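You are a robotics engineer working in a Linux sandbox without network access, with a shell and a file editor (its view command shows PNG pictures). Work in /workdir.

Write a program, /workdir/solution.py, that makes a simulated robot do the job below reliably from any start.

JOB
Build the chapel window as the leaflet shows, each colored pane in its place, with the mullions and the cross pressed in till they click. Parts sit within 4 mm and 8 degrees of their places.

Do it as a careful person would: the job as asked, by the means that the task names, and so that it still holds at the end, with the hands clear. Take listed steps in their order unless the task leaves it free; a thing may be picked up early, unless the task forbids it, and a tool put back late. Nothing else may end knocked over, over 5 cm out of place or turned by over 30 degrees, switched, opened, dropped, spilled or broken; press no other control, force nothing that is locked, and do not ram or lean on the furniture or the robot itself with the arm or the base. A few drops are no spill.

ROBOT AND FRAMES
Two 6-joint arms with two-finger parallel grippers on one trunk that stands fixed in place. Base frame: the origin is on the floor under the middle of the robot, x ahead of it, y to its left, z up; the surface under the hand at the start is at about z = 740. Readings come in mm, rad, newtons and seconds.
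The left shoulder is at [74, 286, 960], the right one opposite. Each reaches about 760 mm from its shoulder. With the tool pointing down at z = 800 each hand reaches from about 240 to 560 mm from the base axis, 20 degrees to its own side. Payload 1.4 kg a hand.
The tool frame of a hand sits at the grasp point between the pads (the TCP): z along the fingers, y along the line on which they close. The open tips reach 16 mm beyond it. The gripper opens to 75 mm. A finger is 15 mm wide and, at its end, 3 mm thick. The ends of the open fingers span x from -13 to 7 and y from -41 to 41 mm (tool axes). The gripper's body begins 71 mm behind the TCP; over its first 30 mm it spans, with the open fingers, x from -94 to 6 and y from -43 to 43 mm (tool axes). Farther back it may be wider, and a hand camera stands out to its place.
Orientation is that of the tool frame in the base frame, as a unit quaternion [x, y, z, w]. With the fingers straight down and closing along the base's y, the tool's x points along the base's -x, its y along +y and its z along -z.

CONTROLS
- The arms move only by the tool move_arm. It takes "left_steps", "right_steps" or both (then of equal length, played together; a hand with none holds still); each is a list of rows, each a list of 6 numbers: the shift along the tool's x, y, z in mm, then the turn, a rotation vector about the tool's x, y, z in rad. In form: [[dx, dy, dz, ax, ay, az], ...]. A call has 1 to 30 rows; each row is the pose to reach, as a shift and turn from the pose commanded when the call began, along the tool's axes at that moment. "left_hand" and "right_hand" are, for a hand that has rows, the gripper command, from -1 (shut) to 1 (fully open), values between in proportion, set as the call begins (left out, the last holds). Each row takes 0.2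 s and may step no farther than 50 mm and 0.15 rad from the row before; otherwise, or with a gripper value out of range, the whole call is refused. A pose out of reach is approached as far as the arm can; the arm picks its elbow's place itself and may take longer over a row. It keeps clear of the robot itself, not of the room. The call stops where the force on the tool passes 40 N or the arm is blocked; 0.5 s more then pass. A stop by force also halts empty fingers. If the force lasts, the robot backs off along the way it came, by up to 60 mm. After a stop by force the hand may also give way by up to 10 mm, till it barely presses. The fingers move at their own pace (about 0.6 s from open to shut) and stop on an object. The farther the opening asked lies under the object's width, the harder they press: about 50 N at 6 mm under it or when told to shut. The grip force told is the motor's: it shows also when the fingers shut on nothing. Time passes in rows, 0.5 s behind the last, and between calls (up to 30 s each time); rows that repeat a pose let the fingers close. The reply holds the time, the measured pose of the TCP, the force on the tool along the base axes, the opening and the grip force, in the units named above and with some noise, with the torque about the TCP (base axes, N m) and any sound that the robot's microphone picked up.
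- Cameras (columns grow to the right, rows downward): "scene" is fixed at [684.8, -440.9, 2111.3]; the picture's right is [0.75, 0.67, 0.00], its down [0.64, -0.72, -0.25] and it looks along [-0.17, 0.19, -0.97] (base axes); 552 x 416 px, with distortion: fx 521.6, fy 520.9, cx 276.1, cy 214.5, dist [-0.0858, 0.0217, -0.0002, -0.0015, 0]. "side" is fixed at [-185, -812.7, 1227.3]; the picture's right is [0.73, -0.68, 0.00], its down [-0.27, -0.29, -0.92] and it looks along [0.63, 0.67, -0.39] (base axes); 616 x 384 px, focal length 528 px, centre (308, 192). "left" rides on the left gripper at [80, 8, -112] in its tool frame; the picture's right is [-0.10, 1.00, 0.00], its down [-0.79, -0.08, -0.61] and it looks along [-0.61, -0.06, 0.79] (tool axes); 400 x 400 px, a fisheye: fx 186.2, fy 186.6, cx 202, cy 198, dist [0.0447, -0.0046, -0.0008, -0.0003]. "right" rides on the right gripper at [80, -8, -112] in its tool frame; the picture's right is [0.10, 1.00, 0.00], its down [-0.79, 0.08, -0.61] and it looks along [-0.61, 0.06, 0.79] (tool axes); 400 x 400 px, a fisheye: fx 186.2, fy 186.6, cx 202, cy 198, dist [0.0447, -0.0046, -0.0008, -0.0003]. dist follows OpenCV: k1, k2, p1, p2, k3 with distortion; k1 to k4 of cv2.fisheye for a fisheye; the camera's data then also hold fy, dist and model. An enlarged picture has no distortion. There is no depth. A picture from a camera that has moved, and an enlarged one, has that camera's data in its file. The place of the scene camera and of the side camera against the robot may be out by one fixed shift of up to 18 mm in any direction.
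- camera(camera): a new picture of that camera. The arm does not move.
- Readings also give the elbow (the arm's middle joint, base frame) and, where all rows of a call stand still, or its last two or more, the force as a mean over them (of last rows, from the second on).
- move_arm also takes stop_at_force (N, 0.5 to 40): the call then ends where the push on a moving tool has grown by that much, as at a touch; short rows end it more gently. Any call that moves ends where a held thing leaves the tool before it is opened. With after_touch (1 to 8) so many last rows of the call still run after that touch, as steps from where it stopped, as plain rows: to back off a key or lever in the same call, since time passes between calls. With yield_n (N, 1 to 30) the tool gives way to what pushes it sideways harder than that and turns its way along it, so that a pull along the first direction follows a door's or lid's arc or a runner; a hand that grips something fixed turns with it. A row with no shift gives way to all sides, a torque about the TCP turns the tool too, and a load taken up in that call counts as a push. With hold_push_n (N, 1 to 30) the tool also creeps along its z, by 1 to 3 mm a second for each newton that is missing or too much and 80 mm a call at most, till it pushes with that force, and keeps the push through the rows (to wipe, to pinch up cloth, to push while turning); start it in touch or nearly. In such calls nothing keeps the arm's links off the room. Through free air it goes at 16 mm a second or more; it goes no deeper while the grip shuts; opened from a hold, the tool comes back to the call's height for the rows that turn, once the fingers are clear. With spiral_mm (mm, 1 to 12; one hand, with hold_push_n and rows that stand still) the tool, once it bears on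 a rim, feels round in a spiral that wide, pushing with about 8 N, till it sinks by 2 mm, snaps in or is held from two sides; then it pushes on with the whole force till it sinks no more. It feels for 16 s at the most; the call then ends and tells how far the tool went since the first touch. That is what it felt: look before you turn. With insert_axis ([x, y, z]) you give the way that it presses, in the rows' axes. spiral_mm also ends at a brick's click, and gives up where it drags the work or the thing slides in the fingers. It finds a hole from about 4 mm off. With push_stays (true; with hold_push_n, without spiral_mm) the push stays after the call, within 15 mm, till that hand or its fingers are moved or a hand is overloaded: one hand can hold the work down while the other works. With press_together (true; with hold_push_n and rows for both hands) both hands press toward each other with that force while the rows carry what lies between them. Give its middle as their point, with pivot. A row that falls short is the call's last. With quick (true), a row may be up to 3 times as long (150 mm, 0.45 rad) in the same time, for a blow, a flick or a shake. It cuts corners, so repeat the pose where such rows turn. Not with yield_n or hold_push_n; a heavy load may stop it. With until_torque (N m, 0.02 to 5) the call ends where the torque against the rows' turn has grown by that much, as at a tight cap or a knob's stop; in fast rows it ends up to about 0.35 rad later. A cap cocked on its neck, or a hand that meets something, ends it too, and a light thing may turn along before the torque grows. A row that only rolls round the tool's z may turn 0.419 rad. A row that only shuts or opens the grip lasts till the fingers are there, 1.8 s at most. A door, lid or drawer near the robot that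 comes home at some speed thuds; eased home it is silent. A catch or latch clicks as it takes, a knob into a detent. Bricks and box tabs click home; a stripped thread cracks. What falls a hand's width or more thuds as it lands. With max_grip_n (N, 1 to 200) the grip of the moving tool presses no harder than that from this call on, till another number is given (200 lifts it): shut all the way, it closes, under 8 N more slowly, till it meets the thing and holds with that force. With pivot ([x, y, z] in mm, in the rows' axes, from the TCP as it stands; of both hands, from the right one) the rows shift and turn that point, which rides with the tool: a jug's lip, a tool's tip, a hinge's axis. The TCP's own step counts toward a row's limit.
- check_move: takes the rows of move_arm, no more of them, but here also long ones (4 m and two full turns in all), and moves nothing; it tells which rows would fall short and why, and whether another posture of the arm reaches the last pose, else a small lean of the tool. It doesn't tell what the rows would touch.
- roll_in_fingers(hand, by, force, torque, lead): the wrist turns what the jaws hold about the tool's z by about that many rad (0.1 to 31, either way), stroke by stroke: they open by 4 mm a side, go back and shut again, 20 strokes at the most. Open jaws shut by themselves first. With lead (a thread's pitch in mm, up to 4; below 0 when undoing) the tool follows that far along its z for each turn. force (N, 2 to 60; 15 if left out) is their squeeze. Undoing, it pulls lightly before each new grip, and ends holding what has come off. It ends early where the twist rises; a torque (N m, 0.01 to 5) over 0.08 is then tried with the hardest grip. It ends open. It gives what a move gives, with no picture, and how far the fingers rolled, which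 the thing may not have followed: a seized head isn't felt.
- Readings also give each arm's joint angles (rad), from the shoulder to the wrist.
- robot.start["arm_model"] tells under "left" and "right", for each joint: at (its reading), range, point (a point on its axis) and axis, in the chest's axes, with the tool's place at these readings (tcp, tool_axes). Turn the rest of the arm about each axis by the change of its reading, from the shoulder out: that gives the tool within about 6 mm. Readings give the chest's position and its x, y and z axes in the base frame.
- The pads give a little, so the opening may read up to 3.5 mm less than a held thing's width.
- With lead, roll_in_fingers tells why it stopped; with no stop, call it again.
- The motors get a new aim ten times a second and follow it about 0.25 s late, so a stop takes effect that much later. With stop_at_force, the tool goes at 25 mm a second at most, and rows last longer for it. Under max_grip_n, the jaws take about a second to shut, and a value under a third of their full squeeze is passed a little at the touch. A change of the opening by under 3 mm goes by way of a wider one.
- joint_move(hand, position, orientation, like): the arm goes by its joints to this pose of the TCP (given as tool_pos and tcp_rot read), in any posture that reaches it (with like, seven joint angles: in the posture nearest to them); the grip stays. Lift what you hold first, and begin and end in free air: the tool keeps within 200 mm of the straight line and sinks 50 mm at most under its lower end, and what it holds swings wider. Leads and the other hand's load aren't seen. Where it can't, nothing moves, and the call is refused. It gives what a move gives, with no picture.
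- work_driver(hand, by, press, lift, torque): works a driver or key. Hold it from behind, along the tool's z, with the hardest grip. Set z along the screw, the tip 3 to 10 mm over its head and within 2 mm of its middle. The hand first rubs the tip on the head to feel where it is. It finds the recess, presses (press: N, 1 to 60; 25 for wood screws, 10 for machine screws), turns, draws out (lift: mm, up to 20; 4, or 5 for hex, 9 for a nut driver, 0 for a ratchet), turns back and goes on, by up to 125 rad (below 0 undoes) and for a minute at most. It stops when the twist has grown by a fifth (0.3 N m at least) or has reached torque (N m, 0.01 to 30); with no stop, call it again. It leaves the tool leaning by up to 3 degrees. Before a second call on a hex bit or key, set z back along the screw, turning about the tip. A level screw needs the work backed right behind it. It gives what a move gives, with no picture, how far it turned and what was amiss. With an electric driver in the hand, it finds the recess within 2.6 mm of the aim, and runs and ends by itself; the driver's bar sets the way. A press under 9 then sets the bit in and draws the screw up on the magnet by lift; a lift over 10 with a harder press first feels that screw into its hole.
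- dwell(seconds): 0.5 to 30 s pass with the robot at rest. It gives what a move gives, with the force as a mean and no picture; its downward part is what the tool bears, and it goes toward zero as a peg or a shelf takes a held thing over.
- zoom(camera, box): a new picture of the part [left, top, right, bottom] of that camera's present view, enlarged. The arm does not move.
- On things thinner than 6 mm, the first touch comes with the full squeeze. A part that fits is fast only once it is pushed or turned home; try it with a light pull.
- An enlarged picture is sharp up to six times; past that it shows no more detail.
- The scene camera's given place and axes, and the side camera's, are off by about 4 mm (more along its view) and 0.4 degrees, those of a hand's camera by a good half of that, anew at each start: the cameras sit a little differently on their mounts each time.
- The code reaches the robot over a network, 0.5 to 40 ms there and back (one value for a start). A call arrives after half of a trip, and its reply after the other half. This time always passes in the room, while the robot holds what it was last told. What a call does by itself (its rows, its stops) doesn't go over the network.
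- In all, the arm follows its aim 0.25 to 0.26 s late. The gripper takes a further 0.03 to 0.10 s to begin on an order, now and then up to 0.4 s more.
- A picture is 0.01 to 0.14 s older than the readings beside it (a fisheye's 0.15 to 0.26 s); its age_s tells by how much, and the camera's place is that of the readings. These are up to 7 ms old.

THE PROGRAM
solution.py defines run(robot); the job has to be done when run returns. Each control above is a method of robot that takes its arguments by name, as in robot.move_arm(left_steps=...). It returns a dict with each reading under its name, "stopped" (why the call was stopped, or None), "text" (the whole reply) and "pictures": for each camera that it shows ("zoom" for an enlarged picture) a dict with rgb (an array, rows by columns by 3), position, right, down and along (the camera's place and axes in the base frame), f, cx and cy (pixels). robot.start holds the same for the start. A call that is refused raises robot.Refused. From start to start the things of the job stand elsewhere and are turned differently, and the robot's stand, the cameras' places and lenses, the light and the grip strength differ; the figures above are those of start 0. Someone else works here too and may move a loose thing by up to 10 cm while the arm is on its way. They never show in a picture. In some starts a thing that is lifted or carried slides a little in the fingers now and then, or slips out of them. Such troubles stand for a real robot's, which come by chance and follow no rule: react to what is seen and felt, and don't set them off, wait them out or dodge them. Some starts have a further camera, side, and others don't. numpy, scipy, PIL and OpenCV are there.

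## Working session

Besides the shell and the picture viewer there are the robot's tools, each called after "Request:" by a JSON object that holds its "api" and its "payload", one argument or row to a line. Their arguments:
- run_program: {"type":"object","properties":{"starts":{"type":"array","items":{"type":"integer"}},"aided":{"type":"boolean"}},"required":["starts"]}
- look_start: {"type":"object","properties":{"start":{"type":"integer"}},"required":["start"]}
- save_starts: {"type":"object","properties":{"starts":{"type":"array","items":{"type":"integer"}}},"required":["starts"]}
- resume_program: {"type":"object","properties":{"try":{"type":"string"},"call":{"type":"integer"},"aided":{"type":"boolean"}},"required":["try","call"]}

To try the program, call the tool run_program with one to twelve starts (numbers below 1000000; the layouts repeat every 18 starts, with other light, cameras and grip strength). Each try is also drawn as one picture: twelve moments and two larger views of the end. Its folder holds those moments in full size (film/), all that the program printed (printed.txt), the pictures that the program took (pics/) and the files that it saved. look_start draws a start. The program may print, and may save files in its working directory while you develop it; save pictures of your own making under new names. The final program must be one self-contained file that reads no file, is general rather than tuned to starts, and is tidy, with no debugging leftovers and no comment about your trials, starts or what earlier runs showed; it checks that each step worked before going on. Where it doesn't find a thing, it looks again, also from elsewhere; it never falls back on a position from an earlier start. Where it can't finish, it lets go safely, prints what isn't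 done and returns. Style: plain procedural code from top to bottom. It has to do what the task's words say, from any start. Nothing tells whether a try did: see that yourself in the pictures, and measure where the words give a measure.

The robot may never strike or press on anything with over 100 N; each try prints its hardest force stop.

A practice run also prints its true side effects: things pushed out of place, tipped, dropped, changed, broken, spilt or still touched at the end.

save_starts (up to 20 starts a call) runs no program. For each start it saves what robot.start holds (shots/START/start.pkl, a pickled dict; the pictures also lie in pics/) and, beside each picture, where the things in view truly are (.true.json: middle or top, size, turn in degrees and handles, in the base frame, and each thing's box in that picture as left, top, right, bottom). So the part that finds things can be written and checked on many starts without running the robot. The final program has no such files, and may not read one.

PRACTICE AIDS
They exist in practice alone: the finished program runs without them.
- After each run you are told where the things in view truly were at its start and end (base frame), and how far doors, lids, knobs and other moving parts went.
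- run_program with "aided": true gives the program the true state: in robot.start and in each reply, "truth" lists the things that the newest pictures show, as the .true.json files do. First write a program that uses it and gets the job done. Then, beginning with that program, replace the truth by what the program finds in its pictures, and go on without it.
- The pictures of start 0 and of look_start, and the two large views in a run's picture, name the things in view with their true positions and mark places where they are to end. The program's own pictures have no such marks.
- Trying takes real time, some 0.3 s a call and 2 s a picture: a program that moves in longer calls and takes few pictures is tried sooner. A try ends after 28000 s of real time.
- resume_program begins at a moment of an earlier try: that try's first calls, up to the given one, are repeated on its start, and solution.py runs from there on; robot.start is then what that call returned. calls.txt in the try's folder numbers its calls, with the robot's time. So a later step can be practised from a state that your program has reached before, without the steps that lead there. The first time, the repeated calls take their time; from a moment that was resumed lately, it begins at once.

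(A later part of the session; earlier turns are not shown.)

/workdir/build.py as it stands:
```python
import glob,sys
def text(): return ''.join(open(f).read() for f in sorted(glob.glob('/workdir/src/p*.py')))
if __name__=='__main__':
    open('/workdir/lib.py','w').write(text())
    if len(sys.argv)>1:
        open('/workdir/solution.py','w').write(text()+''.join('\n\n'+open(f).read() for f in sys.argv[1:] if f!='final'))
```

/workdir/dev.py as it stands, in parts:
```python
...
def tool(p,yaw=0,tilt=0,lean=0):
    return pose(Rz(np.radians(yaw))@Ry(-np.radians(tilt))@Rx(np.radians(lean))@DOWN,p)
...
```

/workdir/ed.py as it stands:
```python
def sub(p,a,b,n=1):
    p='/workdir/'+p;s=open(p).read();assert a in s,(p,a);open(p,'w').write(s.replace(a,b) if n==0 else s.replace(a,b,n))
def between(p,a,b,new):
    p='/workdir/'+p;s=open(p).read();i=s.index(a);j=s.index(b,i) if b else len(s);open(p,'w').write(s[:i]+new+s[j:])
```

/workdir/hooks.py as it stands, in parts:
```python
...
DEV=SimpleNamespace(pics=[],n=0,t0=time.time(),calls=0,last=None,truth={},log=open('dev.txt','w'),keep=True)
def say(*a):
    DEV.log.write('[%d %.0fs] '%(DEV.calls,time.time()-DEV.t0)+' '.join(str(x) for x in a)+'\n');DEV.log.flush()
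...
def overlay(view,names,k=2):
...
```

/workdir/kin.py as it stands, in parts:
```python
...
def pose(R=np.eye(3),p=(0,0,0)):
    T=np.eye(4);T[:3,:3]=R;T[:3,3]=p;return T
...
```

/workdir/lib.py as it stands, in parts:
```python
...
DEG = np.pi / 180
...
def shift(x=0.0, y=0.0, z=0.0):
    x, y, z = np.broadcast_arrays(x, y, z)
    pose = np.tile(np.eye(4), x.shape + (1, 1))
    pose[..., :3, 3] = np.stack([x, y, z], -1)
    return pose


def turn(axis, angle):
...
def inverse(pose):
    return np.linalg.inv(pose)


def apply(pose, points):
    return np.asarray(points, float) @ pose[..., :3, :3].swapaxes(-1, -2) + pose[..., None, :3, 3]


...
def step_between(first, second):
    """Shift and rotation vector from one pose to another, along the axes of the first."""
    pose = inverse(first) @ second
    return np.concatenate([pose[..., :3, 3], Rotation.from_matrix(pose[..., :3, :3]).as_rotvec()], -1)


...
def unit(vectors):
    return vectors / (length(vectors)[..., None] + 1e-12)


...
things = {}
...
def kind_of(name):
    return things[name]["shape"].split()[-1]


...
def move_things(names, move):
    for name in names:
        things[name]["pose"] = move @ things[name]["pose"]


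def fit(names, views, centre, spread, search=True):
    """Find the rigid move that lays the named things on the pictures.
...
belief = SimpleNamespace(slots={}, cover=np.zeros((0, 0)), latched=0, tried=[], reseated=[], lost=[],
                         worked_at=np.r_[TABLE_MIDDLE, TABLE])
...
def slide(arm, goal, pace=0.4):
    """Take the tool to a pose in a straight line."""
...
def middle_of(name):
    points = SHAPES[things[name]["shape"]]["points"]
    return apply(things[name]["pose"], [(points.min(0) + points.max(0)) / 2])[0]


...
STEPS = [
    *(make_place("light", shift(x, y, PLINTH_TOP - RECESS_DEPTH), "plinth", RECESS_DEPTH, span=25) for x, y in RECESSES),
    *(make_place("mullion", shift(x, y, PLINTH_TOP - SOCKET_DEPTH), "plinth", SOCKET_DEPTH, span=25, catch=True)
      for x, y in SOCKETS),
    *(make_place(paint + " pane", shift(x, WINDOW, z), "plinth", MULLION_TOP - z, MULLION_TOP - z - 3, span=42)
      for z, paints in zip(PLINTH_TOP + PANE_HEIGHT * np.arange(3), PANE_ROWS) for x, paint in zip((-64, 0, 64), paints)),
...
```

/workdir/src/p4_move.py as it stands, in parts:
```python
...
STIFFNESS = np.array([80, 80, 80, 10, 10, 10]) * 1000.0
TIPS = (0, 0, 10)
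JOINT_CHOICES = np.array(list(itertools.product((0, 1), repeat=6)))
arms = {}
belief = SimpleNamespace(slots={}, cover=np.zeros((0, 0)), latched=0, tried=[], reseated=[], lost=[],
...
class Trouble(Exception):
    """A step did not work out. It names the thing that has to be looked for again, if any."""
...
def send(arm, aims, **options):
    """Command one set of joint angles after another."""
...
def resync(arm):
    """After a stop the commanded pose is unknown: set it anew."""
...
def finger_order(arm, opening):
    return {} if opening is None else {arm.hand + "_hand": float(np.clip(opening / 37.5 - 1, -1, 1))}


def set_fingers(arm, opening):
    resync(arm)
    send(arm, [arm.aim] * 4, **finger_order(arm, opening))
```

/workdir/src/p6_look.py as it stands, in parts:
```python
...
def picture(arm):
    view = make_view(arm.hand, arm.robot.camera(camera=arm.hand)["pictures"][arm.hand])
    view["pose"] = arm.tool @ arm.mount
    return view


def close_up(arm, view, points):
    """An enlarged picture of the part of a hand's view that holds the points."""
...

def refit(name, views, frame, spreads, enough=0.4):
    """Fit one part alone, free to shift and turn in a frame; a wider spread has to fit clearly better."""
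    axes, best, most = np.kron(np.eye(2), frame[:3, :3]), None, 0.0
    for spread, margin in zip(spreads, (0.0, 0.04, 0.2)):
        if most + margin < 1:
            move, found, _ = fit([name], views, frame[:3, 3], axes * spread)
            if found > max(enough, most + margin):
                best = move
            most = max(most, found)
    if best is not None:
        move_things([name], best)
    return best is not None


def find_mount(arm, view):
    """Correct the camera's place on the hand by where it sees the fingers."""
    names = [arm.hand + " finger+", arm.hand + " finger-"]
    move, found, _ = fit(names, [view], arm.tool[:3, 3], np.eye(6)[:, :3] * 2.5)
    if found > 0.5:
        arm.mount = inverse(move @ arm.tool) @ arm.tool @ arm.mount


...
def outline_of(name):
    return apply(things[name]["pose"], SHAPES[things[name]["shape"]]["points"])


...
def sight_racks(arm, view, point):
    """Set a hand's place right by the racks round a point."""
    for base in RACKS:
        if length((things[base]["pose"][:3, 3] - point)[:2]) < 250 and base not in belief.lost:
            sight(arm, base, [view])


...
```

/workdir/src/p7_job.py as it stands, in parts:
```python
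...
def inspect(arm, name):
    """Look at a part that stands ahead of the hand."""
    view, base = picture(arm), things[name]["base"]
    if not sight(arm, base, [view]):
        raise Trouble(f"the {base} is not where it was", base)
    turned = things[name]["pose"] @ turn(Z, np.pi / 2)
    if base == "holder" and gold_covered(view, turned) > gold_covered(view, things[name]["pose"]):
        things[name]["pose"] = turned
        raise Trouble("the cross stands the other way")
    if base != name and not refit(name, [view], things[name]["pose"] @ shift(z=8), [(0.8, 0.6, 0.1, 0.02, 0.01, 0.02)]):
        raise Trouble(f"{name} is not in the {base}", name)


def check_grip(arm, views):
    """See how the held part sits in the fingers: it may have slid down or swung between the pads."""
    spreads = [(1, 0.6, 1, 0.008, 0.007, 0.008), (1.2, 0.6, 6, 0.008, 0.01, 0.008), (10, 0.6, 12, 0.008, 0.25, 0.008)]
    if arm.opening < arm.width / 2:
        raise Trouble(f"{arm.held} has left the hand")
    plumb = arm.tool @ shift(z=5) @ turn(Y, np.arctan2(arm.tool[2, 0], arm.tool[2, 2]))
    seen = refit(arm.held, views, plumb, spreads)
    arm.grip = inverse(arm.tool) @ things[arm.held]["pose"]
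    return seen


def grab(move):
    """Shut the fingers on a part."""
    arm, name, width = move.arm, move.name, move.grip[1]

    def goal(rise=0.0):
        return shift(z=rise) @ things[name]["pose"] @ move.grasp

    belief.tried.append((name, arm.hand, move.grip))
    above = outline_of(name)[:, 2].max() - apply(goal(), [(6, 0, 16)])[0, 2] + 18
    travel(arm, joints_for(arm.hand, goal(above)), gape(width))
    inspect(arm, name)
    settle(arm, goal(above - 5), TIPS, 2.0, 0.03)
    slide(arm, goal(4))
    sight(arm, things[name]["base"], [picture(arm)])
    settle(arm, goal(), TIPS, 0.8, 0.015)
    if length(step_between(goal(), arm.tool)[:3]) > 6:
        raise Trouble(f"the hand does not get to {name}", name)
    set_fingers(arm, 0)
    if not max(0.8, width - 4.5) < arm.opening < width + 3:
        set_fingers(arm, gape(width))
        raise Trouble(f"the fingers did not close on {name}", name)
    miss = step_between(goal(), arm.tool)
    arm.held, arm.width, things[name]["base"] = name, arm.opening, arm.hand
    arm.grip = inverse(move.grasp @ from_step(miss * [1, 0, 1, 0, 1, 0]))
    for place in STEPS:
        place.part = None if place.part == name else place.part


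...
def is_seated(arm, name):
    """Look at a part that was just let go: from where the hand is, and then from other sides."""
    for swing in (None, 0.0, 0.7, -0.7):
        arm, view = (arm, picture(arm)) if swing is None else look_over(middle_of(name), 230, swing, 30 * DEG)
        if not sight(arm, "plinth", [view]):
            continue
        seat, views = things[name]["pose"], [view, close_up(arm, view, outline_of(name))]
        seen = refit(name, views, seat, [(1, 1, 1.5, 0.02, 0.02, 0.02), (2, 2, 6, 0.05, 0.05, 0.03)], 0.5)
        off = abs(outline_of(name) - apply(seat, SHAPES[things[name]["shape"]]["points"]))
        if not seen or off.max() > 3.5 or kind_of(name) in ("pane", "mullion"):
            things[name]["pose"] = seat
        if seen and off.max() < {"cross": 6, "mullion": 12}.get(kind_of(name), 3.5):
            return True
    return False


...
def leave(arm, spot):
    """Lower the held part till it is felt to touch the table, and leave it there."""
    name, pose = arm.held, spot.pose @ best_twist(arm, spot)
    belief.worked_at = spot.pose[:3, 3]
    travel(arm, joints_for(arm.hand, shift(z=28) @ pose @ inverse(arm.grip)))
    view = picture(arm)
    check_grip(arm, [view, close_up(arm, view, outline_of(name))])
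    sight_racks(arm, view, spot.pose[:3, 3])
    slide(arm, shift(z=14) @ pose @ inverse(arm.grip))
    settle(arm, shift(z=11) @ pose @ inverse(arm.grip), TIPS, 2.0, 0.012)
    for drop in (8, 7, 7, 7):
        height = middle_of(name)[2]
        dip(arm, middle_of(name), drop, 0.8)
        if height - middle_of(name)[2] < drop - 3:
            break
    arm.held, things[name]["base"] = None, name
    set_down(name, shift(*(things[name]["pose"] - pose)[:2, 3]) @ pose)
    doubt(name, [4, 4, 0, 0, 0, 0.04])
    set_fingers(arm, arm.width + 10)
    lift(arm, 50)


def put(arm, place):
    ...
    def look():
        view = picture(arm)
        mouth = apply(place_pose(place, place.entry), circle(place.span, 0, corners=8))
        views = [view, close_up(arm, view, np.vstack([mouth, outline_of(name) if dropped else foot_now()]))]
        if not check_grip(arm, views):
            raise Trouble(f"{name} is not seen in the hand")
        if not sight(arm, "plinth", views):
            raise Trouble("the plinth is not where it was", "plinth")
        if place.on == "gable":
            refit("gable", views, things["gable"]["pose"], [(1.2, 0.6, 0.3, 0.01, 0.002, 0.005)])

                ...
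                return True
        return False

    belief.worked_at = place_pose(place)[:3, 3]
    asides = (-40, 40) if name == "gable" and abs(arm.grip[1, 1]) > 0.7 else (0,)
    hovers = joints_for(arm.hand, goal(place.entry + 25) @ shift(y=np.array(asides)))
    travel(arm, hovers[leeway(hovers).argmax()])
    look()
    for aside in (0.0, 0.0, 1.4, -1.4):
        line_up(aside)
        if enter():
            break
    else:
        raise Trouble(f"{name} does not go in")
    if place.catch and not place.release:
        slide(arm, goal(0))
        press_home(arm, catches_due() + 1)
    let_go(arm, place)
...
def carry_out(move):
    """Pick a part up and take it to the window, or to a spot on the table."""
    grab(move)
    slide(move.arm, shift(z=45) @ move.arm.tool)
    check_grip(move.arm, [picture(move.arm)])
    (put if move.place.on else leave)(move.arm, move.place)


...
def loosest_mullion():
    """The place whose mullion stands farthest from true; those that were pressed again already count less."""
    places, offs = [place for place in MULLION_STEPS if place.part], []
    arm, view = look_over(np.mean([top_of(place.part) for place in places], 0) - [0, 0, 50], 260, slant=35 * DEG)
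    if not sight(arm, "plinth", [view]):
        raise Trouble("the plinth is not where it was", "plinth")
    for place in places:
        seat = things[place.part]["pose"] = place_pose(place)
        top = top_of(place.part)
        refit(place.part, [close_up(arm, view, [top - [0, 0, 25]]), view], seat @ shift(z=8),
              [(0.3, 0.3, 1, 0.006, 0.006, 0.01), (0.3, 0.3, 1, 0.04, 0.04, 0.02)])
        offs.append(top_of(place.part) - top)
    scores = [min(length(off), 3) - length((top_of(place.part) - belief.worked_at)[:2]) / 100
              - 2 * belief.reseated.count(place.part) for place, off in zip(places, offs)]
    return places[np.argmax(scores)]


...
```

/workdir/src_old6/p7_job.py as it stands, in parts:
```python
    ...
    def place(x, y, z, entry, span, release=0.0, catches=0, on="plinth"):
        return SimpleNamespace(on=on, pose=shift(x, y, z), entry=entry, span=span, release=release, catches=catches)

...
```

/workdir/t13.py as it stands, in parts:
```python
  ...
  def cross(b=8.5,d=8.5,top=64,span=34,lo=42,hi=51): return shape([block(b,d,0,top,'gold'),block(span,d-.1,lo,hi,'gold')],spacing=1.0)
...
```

View /workdir/v/a.png

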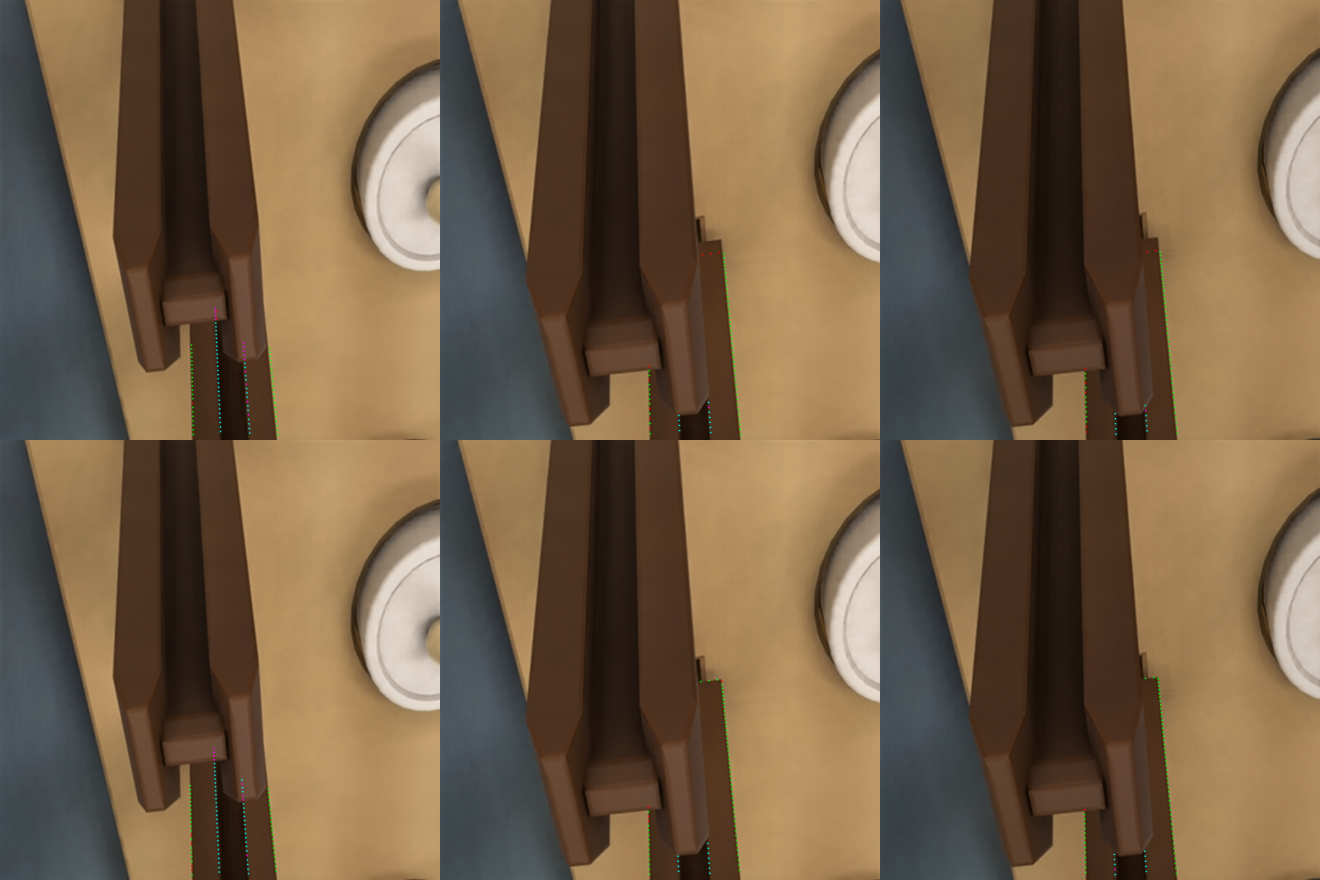

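```bash
cd /workdir && python3 - <<'E'
from ed import *
between('src/p6_look.py','def refit(','def find_mount','''def refit(name, views, frame, spreads, enough=0.4):
    """Fit one part alone, free to shift and turn in a frame; each further spread has to fit better by its margin.

    A close-up, which comes last among the views, leads the search within a narrow spread.
    """
    axes, best, most = np.kron(np.eye(2), frame[:3, :3]), None, 0.0
    for margin, spread in spreads.items():
        if most + margin < 1:
            move, found, _ = fit([name], views[::-1] if max(spread) < 3 else views, frame[:3, 3], axes * spread)
            if found > max(enough, most + margin):
                best = move
            most = max(most, found)
    if best is not None:
        move_things([name], best)
    return best is not None


''')
sub('src/p7_job.py','''    if base != name and not refit(name, [view], things[name]["pose"] @ shift(z=8), [(0.8, 0.6, 0.1, 0.02, 0.01, 0.02)]):''',
'''    play = {0: (0.8, 0.6, 0.1, 0.02, 0.01, 0.02)}
    if base != name and not refit(name, [view], things[name]["pose"] @ shift(z=8), play):''')
between('src/p7_job.py','def check_grip','def grab','''def check_grip(arm, views=None):
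    """See how the held part sits in the fingers: as believed, a little off, slid down, or swung between the pads."""
    spreads = {0: (0.1, 0.1, 0.1, 0.001, 0.001, 0.001), 0.02: (1, 0.6, 1, 0.008, 0.007, 0.008),
               0.04: (1.2, 0.6, 6, 0.008, 0.01, 0.008), 0.2: (10, 0.6, 12, 0.008, 0.25, 0.008)}
    if arm.opening < arm.width / 2:
        raise Trouble(f"{arm.held} has left the hand")
    if views is None:
        view, points = picture(arm), outline_of(arm.held)
        views = [view, close_up(arm, view, points[points[:, 2] < points[:, 2].min() + 75])]
    plumb = arm.tool @ shift(z=5) @ turn(Y, np.arctan2(arm.tool[2, 0], arm.tool[2, 2]))
    seen = refit(arm.held, views, plumb, spreads)
    arm.grip = inverse(arm.tool) @ things[arm.held]["pose"]
    return seen


''')
sub('src/p7_job.py','''[(1, 1, 1.5, 0.02, 0.02, 0.02), (2, 2, 6, 0.05, 0.05, 0.03)], 0.5)''','''{0: (1, 1, 1.5, 0.02, 0.02, 0.02), 0.04: (2, 2, 6, 0.05, 0.05, 0.03)}, 0.5)''')
sub('src/p7_job.py','''    view = picture(arm)
    check_grip(arm, [view, close_up(arm, view, outline_of(name))])
    sight_racks(arm, view, spot.pose[:3, 3])
''','''    check_grip(arm)
    sight_racks(arm, picture(arm), spot.pose[:3, 3])
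''')
sub('src/p7_job.py','''[(1.2, 0.6, 0.3, 0.01, 0.002, 0.005)])''','''{0: (1.2, 0.6, 0.3, 0.01, 0.002, 0.005)})''')
sub('src/p7_job.py','''    check_grip(move.arm, [picture(move.arm)])''','''    check_grip(move.arm)''')
sub('src/p7_job.py','''        refit(place.part, [close_up(arm, view, [top - [0, 0, 25]]), view], seat @ shift(z=8),
              [(0.3, 0.3, 1, 0.006, 0.006, 0.01), (0.3, 0.3, 1, 0.04, 0.04, 0.02)])''','''        refit(place.part, [view, close_up(arm, view, [top - [0, 0, 25]])], seat @ shift(z=8),
              {0: (0.3, 0.3, 1, 0.006, 0.006, 0.01), 0.04: (0.3, 0.3, 1, 0.04, 0.04, 0.02)})''')
# light grip
sub('src/p4_move.py','''def set_fingers(arm, opening):
    resync(arm)
    send(arm, [arm.aim] * 4, **finger_order(arm, opening))
''','''def set_fingers(arm, opening, **options):
    resync(arm)
    send(arm, [arm.aim] * 4, **finger_order(arm, opening), **options)


def shut(arm, squeeze=FIRM):
    set_fingers(arm, 0, max_grip_n=squeeze)
''')
sub('src/p4_move.py','TIPS = (0, 0, 10)\n','TIPS = (0, 0, 10)\nFIRM, GENTLE = 200, 2\n')
sub('src/p7_job.py','set_fingers(arm, 0)','shut(arm)',0)
sub('src/p7_job.py','''    look()
    for aside in (0.0, 0.0, 1.4, -1.4):''','''    if kind_of(name) in ("pane", "cross"):
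        shut(arm, GENTLE)
    look()
    for aside in (0.0, 0.0, 1.4, -1.4):''')
E
grep -n "shut(" src/*.py; grep -n "refit(" src/*.py | cut -c1-140
```

```text
src/p4_move.py:183:def shut(arm, squeeze=FIRM):
src/p7_job.py:55:    shut(arm)
src/p7_job.py:82:    shut(arm)
src/p7_job.py:202:        shut(arm, GENTLE)
src/p7_job.py:335:            shut(arm)
src/p6_look.py:71:def refit(name, views, frame, spreads, enough=0.4):
src/p7_job.py:19:    if base != name and not refit(name, [view], things[name]["pose"] @ shift(z=8), play):
src/p7_job.py:33:    seen = refit(arm.held, views, plumb, spreads)
src/p7_job.py:115:        seen = refit(name, views, seat, {0: (1, 1, 1.5, 0.02, 0.02, 0.02), 0.04: (2, 2, 6, 0.05, 0.05, 0.03)}, 0.5)
src/p7_job.py:177:            refit("gable", views, things["gable"]["pose"], {0: (1.2, 0.6, 0.3, 0.01, 0.002, 0.005)})
src/p7_job.py:283:        refit(place.part, [view, close_up(arm, view, [top - [0, 0, 25]])], seat @ shift(z=8),
```

```bash
cd /workdir && cat > e11.py <<'E'
STEPS[:]=STEPS[2:9]+STEPS[-2:]
TRIALS={'cross':[(0,0),(1.5,0),(-1.5,0),(0,1.2),(2.5,0),(-2.5,0)],'pane':[(1.6,0),(-1.6,0),(0,1.2),(2.2,0),(-2.2,0),(0,-1.2)]}
DEV.off=None;DEV.again=False
class Again(Exception): pass
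_settle2=settle
def settle(arm,goal,tip,*a,**k):
    if DEV.off and arm.held and len(a)==3:
        away=unit(np.r_[(apply(arm.tool,[tip])[0]-(arm.tool@arm.mount)[:3,3])[:2],0])
        goal=shift(*(away*DEV.off[0]+np.cross([0,0,1],away)*DEV.off[1]))@goal
    return _settle2(arm,goal,tip,*a,**k)
_dip2=dip
def dip(arm,*a):
    _dip2(arm,*a);say('grip',DEV.last[arm.hand+'_grasp_force'],arm.opening);DEV.off=None
    if arm.held and kind_of(arm.held) in TRIALS:
        v=picture(arm);z=close_up(arm,v,outline_of(arm.held));cv2.imwrite('dip_%04d.png'%DEV.calls,overlay(z,[arm.held]))
_let2=let_go
def let_go(arm,place):
    if DEV.again: raise Again()
    _let2(arm,place)
_set=set_fingers
def set_fingers(arm,o,**k):
    _set(arm,o,**k);say('fingers',round(o,1),k,arm.opening,DEV.last[arm.hand+'_grasp_force'])
_put2=put
def put(arm,place):
    kind=kind_of(arm.held)
    for _ in range({'cross':6,'pane':2}.get(kind,0)):
        if not TRIALS[kind] or belief.latched<4: break
        DEV.off=TRIALS[kind].pop(0);DEV.again=True;say('TRIAL',kind,DEV.off)
        try: _put2(arm,place)
        except Again: pass
        finally: DEV.again=False;DEV.off=None
        dip_=_dip2(arm,middle_of(arm.held),-14,0.0);slide(arm,shift(z=12)@arm.tool)
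        g=arm.grip;check_grip(arm);d=step_between(g,arm.grip);say('MOVED in fingers',d[:3].round(1),(d[3:]/DEG).round(1))
    say('TRIAL final');_put2(arm,place)
def secure_stop():
    if STEPS[-1].part: belief.latched=5
    else: _sec()
_sec=secure;secure=secure_stop
E
python3 build.py hooks.py e11.py && cd /tmp && python3 -c "
import sys;sys.path.insert(0,'/workdir');import solution;print(len(solution.STEPS))"
```

```text
9
```

Request:
{"api": "run_program", "payload": {
  "starts": [53,55,59,54],
  "aided": true
}}

```text
start 53: the program ran to its end; ended at 2146 s after 985 calls; force stops 0; side effects: none; picture: runs/034_start53/film.png
truly, at the start (base frame, mm): window plinth middle [473.0, -41.0, 752.0], turned -86.0 degrees; flameless tea light middle [278.0, 327.0, 758.0], turned -13.0 degrees; flameless tea light middle [470.0, 210.0, 758.0], turned 51.0 degrees; green pane middle [424.0, -404.0, 766.0], turned -71.0 degrees; red pane middle [308.0, -286.0, 766.0], turned -71.0 degrees; green pane middle [465.0, -310.0, 766.0], turned -71.0 degrees; blue pane middle [358.0, -427.0, 766.0], turned -71.0 degrees; yellow pane middle [440.0, -239.0, 766.0], turned -71.0 degrees; blue pane middle [374.0, -263.0, 766.0], turned -71.0 degrees; purple pane middle [490.0, -381.0, 766.0], turned -71.0 degrees; white pane middle [399.0, -333.0, 766.0], turned -71.0 degrees; purple pane middle [333.0, -357.0, 766.0], turned -71.0 degrees; window gable middle [290.0, 26.0, 775.0], turned -112.0 degrees; grooved mullion middle [602.0, 377.0, 820.0], turned -107.0 degrees; grooved mullion middle [586.0, 324.0, 820.0], turned -107.0 degrees; grooved mullion middle [569.0, 270.0, 820.0], turned -107.0 degrees
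truly, at the end (base frame, mm): window plinth middle [472.0, -40.0, 752.0], turned -86.0 degrees; flameless tea light middle [278.0, 327.0, 758.0], turned -13.0 degrees; flameless tea light middle [470.0, 210.0, 758.0], turned 51.0 degrees; green pane middle [440.0, 22.0, 784.0], turned -86.0 degrees; red pane middle [444.0, -41.0, 784.0], turned 94.0 degrees; green pane middle [448.0, -107.0, 784.0], turned -86.0 degrees; blue pane middle [358.0, -427.0, 766.0], turned -71.0 degrees; yellow pane middle [441.0, -239.0, 766.0], turned -71.0 degrees; blue pane middle [374.0, -263.0, 766.0], turned -71.0 degrees; purple pane middle [490.0, -381.0, 766.0], turned -71.0 degrees; white pane middle [399.0, -333.0, 766.0], turned -71.0 degrees; purple pane middle [333.0, -357.0, 766.0], turned -71.0 degrees; window gable middle [544.0, -521.0, 755.0], turned -144.0 degrees; grooved mullion middle [450.0, -138.0, 823.0], turned -86.0 degrees; grooved mullion middle [446.0, -74.0, 823.0], turned -86.0 degrees; grooved mullion middle [442.0, -10.0, 823.0], turned -87.0 degrees
Given up: cross was not found
Not in place: cross

start 55: the program ran to its end; ended at 1818 s after 978 calls; force stops 0; side effects: none; picture: runs/034_start55/film.png
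truly, at the start (base frame, mm): window plinth middle [486.0, -16.0, 752.0], turned 54.0 degrees; flameless tea light middle [381.0, 280.0, 758.0], turned 28.0 degrees; flameless tea light middle [393.0, 401.0, 758.0], turned -97.0 degrees; green pane middle [428.0, -399.0, 766.0], turned -96.0 degrees; red pane middle [374.0, -242.0, 766.0], turned -96.0 degrees; green pane middle [505.0, -332.0, 766.0], turned -96.0 degrees; blue pane middle [358.0, -392.0, 766.0], turned -96.0 degrees; yellow pane middle [513.0, -257.0, 766.0], turned -96.0 degrees; blue pane middle [443.0, -250.0, 766.0], turned -96.0 degrees; purple pane middle [497.0, -406.0, 766.0], turned -96.0 degrees; white pane middle [435.0, -324.0, 766.0], turned -96.0 degrees; purple pane middle [366.0, -317.0, 766.0], turned -96.0 degrees; window gable middle [309.0, -8.0, 775.0], turned 83.0 degrees; grooved mullion middle [539.0, 341.0, 820.0], turned -67.0 degrees; grooved mullion middle [562.0, 290.0, 820.0], turned -67.0 degrees; grooved mullion middle [584.0, 238.0, 820.0], turned -67.0 degrees
truly, at the end (base frame, mm): window plinth middle [461.0, -9.0, 752.0], turned 12.0 degrees; flameless tea light middle [381.0, 280.0, 758.0], turned 28.0 degrees; flameless tea light middle [393.0, 401.0, 758.0], turned -97.0 degrees; green pane middle [403.0, -50.0, 784.0], turned -168.0 degrees; red pane middle [468.0, -37.0, 784.0], turned -170.0 degrees; green pane middle [531.0, -23.0, 785.0], turned -166.0 degrees; blue pane middle [358.0, -392.0, 766.0], turned -96.0 degrees; yellow pane middle [513.0, -257.0, 766.0], turned -96.0 degrees; blue pane middle [443.0, -250.0, 766.0], turned -96.0 degrees; purple pane middle [497.0, -406.0, 766.0], turned -96.0 degrees; white pane middle [435.0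, -324.0, 766.0], turned -96.0 degrees; purple pane middle [366.0, -317.0, 766.0], turned -96.0 degrees; window gable middle [445.0, -105.0, 814.0], turned 67.0 degrees; grooved mullion middle [503.0, -31.0, 824.0], turned -168.0 degrees; grooved mullion middle [432.0, -42.0, 824.0], turned -168.0 degrees; grooved mullion middle [369.0, -56.0, 824.0], turned -168.0 degrees
Given up: the plinth is not where it was
Not in place: cross
Not all catches have clicked home.

start 59: the program ran to its end; ended at 1216 s after 696 calls; force stops 0; side effects: none; picture: runs/034_start59/film.png
truly, at the start (base frame, mm): window plinth middle [445.0, 31.0, 752.0], turned 135.0 degrees; flameless tea light middle [397.0, 207.0, 758.0], turned 154.0 degrees; flameless tea light middle [272.0, 246.0, 758.0], turned -106.0 degrees; green pane middle [490.0, -343.0, 766.0], turned -89.0 degrees; red pane middle [418.0, -194.0, 766.0], turned -89.0 degrees; green pane middle [559.0, -267.0, 766.0], turned -89.0 degrees; blue pane middle [420.0, -344.0, 766.0], turned -89.0 degrees; yellow pane middle [558.0, -192.0, 766.0], turned -89.0 degrees; blue pane middle [488.0, -193.0, 766.0], turned -89.0 degrees; purple pane middle [560.0, -342.0, 766.0], turned -89.0 degrees; white pane middle [489.0, -268.0, 766.0], turned -89.0 degrees; purple pane middle [419.0, -269.0, 766.0], turned -89.0 degrees; window gable middle [252.0, -160.0, 775.0], turned -94.0 degrees; grooved mullion middle [474.0, 427.0, 820.0], turned -72.0 degrees; grooved mullion middle [492.0, 374.0, 820.0], turned -72.0 degrees; grooved mullion middle [509.0, 321.0, 820.0], turned -72.0 degrees
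truly, at the end (base frame, mm): window plinth middle [445.0, 32.0, 752.0], turned 135.0 degrees; flameless tea light middle [397.0, 207.0, 758.0], turned 154.0 degrees; flameless tea light middle [272.0, 246.0, 758.0], turned -106.0 degrees; green pane middle [510.0, 6.0, 784.0], turned -45.0 degrees; red pane middle [465.0, 52.0, 784.0], turned -45.0 degrees; green pane middle [420.0, 97.0, 784.0], turned -46.0 degrees; blue pane middle [420.0, -344.0, 766.0], turned -89.0 degrees; yellow pane middle [558.0, -192.0, 766.0], turned -89.0 degrees; blue pane middle [488.0, -193.0, 766.0], turned -89.0 degrees; purple pane middle [560.0, -342.0, 766.0], turned -89.0 degrees; white pane middle [489.0, -268.0, 766.0], turned -89.0 degrees; purple pane middle [419.0, -269.0, 766.0], turned -89.0 degrees; window gable middle [465.0, 51.0, 921.0], turned -45.0 degrees; grooved mullion middle [397.0, 120.0, 823.0], turned -45.0 degrees; grooved mullion middle [533.0, -17.0, 823.0], turned -46.0 degrees; grooved mullion middle [488.0, 29.0, 823.0], turned -44.0 degrees

start 54: the program ran to its end; ended at 1661 s after 953 calls; force stops 0; side effects: none; picture: runs/034_start54/film.png
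truly, at the start (base frame, mm): window plinth middle [483.0, -50.0, 752.0], turned -91.0 degrees; flameless tea light middle [377.0, -8.0, 758.0], turned 123.0 degrees; flameless tea light middle [332.0, 138.0, 758.0], turned -82.0 degrees; green pane middle [354.0, -466.0, 766.0], turned -89.0 degrees; red pane middle [280.0, -317.0, 766.0], turned -89.0 degrees; green pane middle [422.0, -389.0, 766.0], turned -89.0 degrees; blue pane middle [284.0, -467.0, 766.0], turned -89.0 degrees; yellow pane middle [420.0, -314.0, 766.0], turned -89.0 degrees; blue pane middle [350.0, -316.0, 766.0], turned -89.0 degrees; purple pane middle [424.0, -464.0, 766.0], turned -89.0 degrees; white pane middle [352.0, -391.0, 766.0], turned -89.0 degrees; purple pane middle [282.0, -392.0, 766.0], turned -89.0 degrees; window gable middle [287.0, -115.0, 775.0], turned 79.0 degrees; grooved mullion middle [592.0, 304.0, 820.0], turned -107.0 degrees; grooved mullion middle [575.0, 250.0, 820.0], turned -107.0 degrees; grooved mullion middle [558.0, 197.0, 820.0], turned -107.0 degrees
truly, at the end (base frame, mm): window plinth middle [487.0, -51.0, 752.0], turned -91.0 degrees; flameless tea light middle [377.0, -8.0, 758.0], turned 123.0 degrees; flameless tea light middle [332.0, 138.0, 758.0], turned -82.0 degrees; green pane middle [460.0, 14.0, 784.0], turned -91.0 degrees; red pane middle [459.0, -50.0, 784.0], turned 89.0 degrees; green pane middle [458.0, -115.0, 784.0], turned -91.0 degrees; blue pane middle [284.0, -467.0, 766.0], turned -89.0 degrees; yellow pane middle [420.0, -314.0, 766.0], turned -89.0 degrees; blue pane middle [350.0, -316.0, 766.0], turned -89.0 degrees; purple pane middle [424.0, -464.0, 766.0], turned -89.0 degrees; white pane middle [352.0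, -391.0, 766.0], turned -89.0 degrees; purple pane middle [282.0, -392.0, 766.0], turned -89.0 degrees; window gable middle [459.0, -50.0, 921.0], turned 89.0 degrees; grooved mullion middle [458.0, -146.0, 823.0], turned -91.0 degrees; grooved mullion middle [458.0, -82.0, 823.0], turned -90.0 degrees; grooved mullion middle [459.0, -18.0, 823.0], turned -90.0 degrees
```

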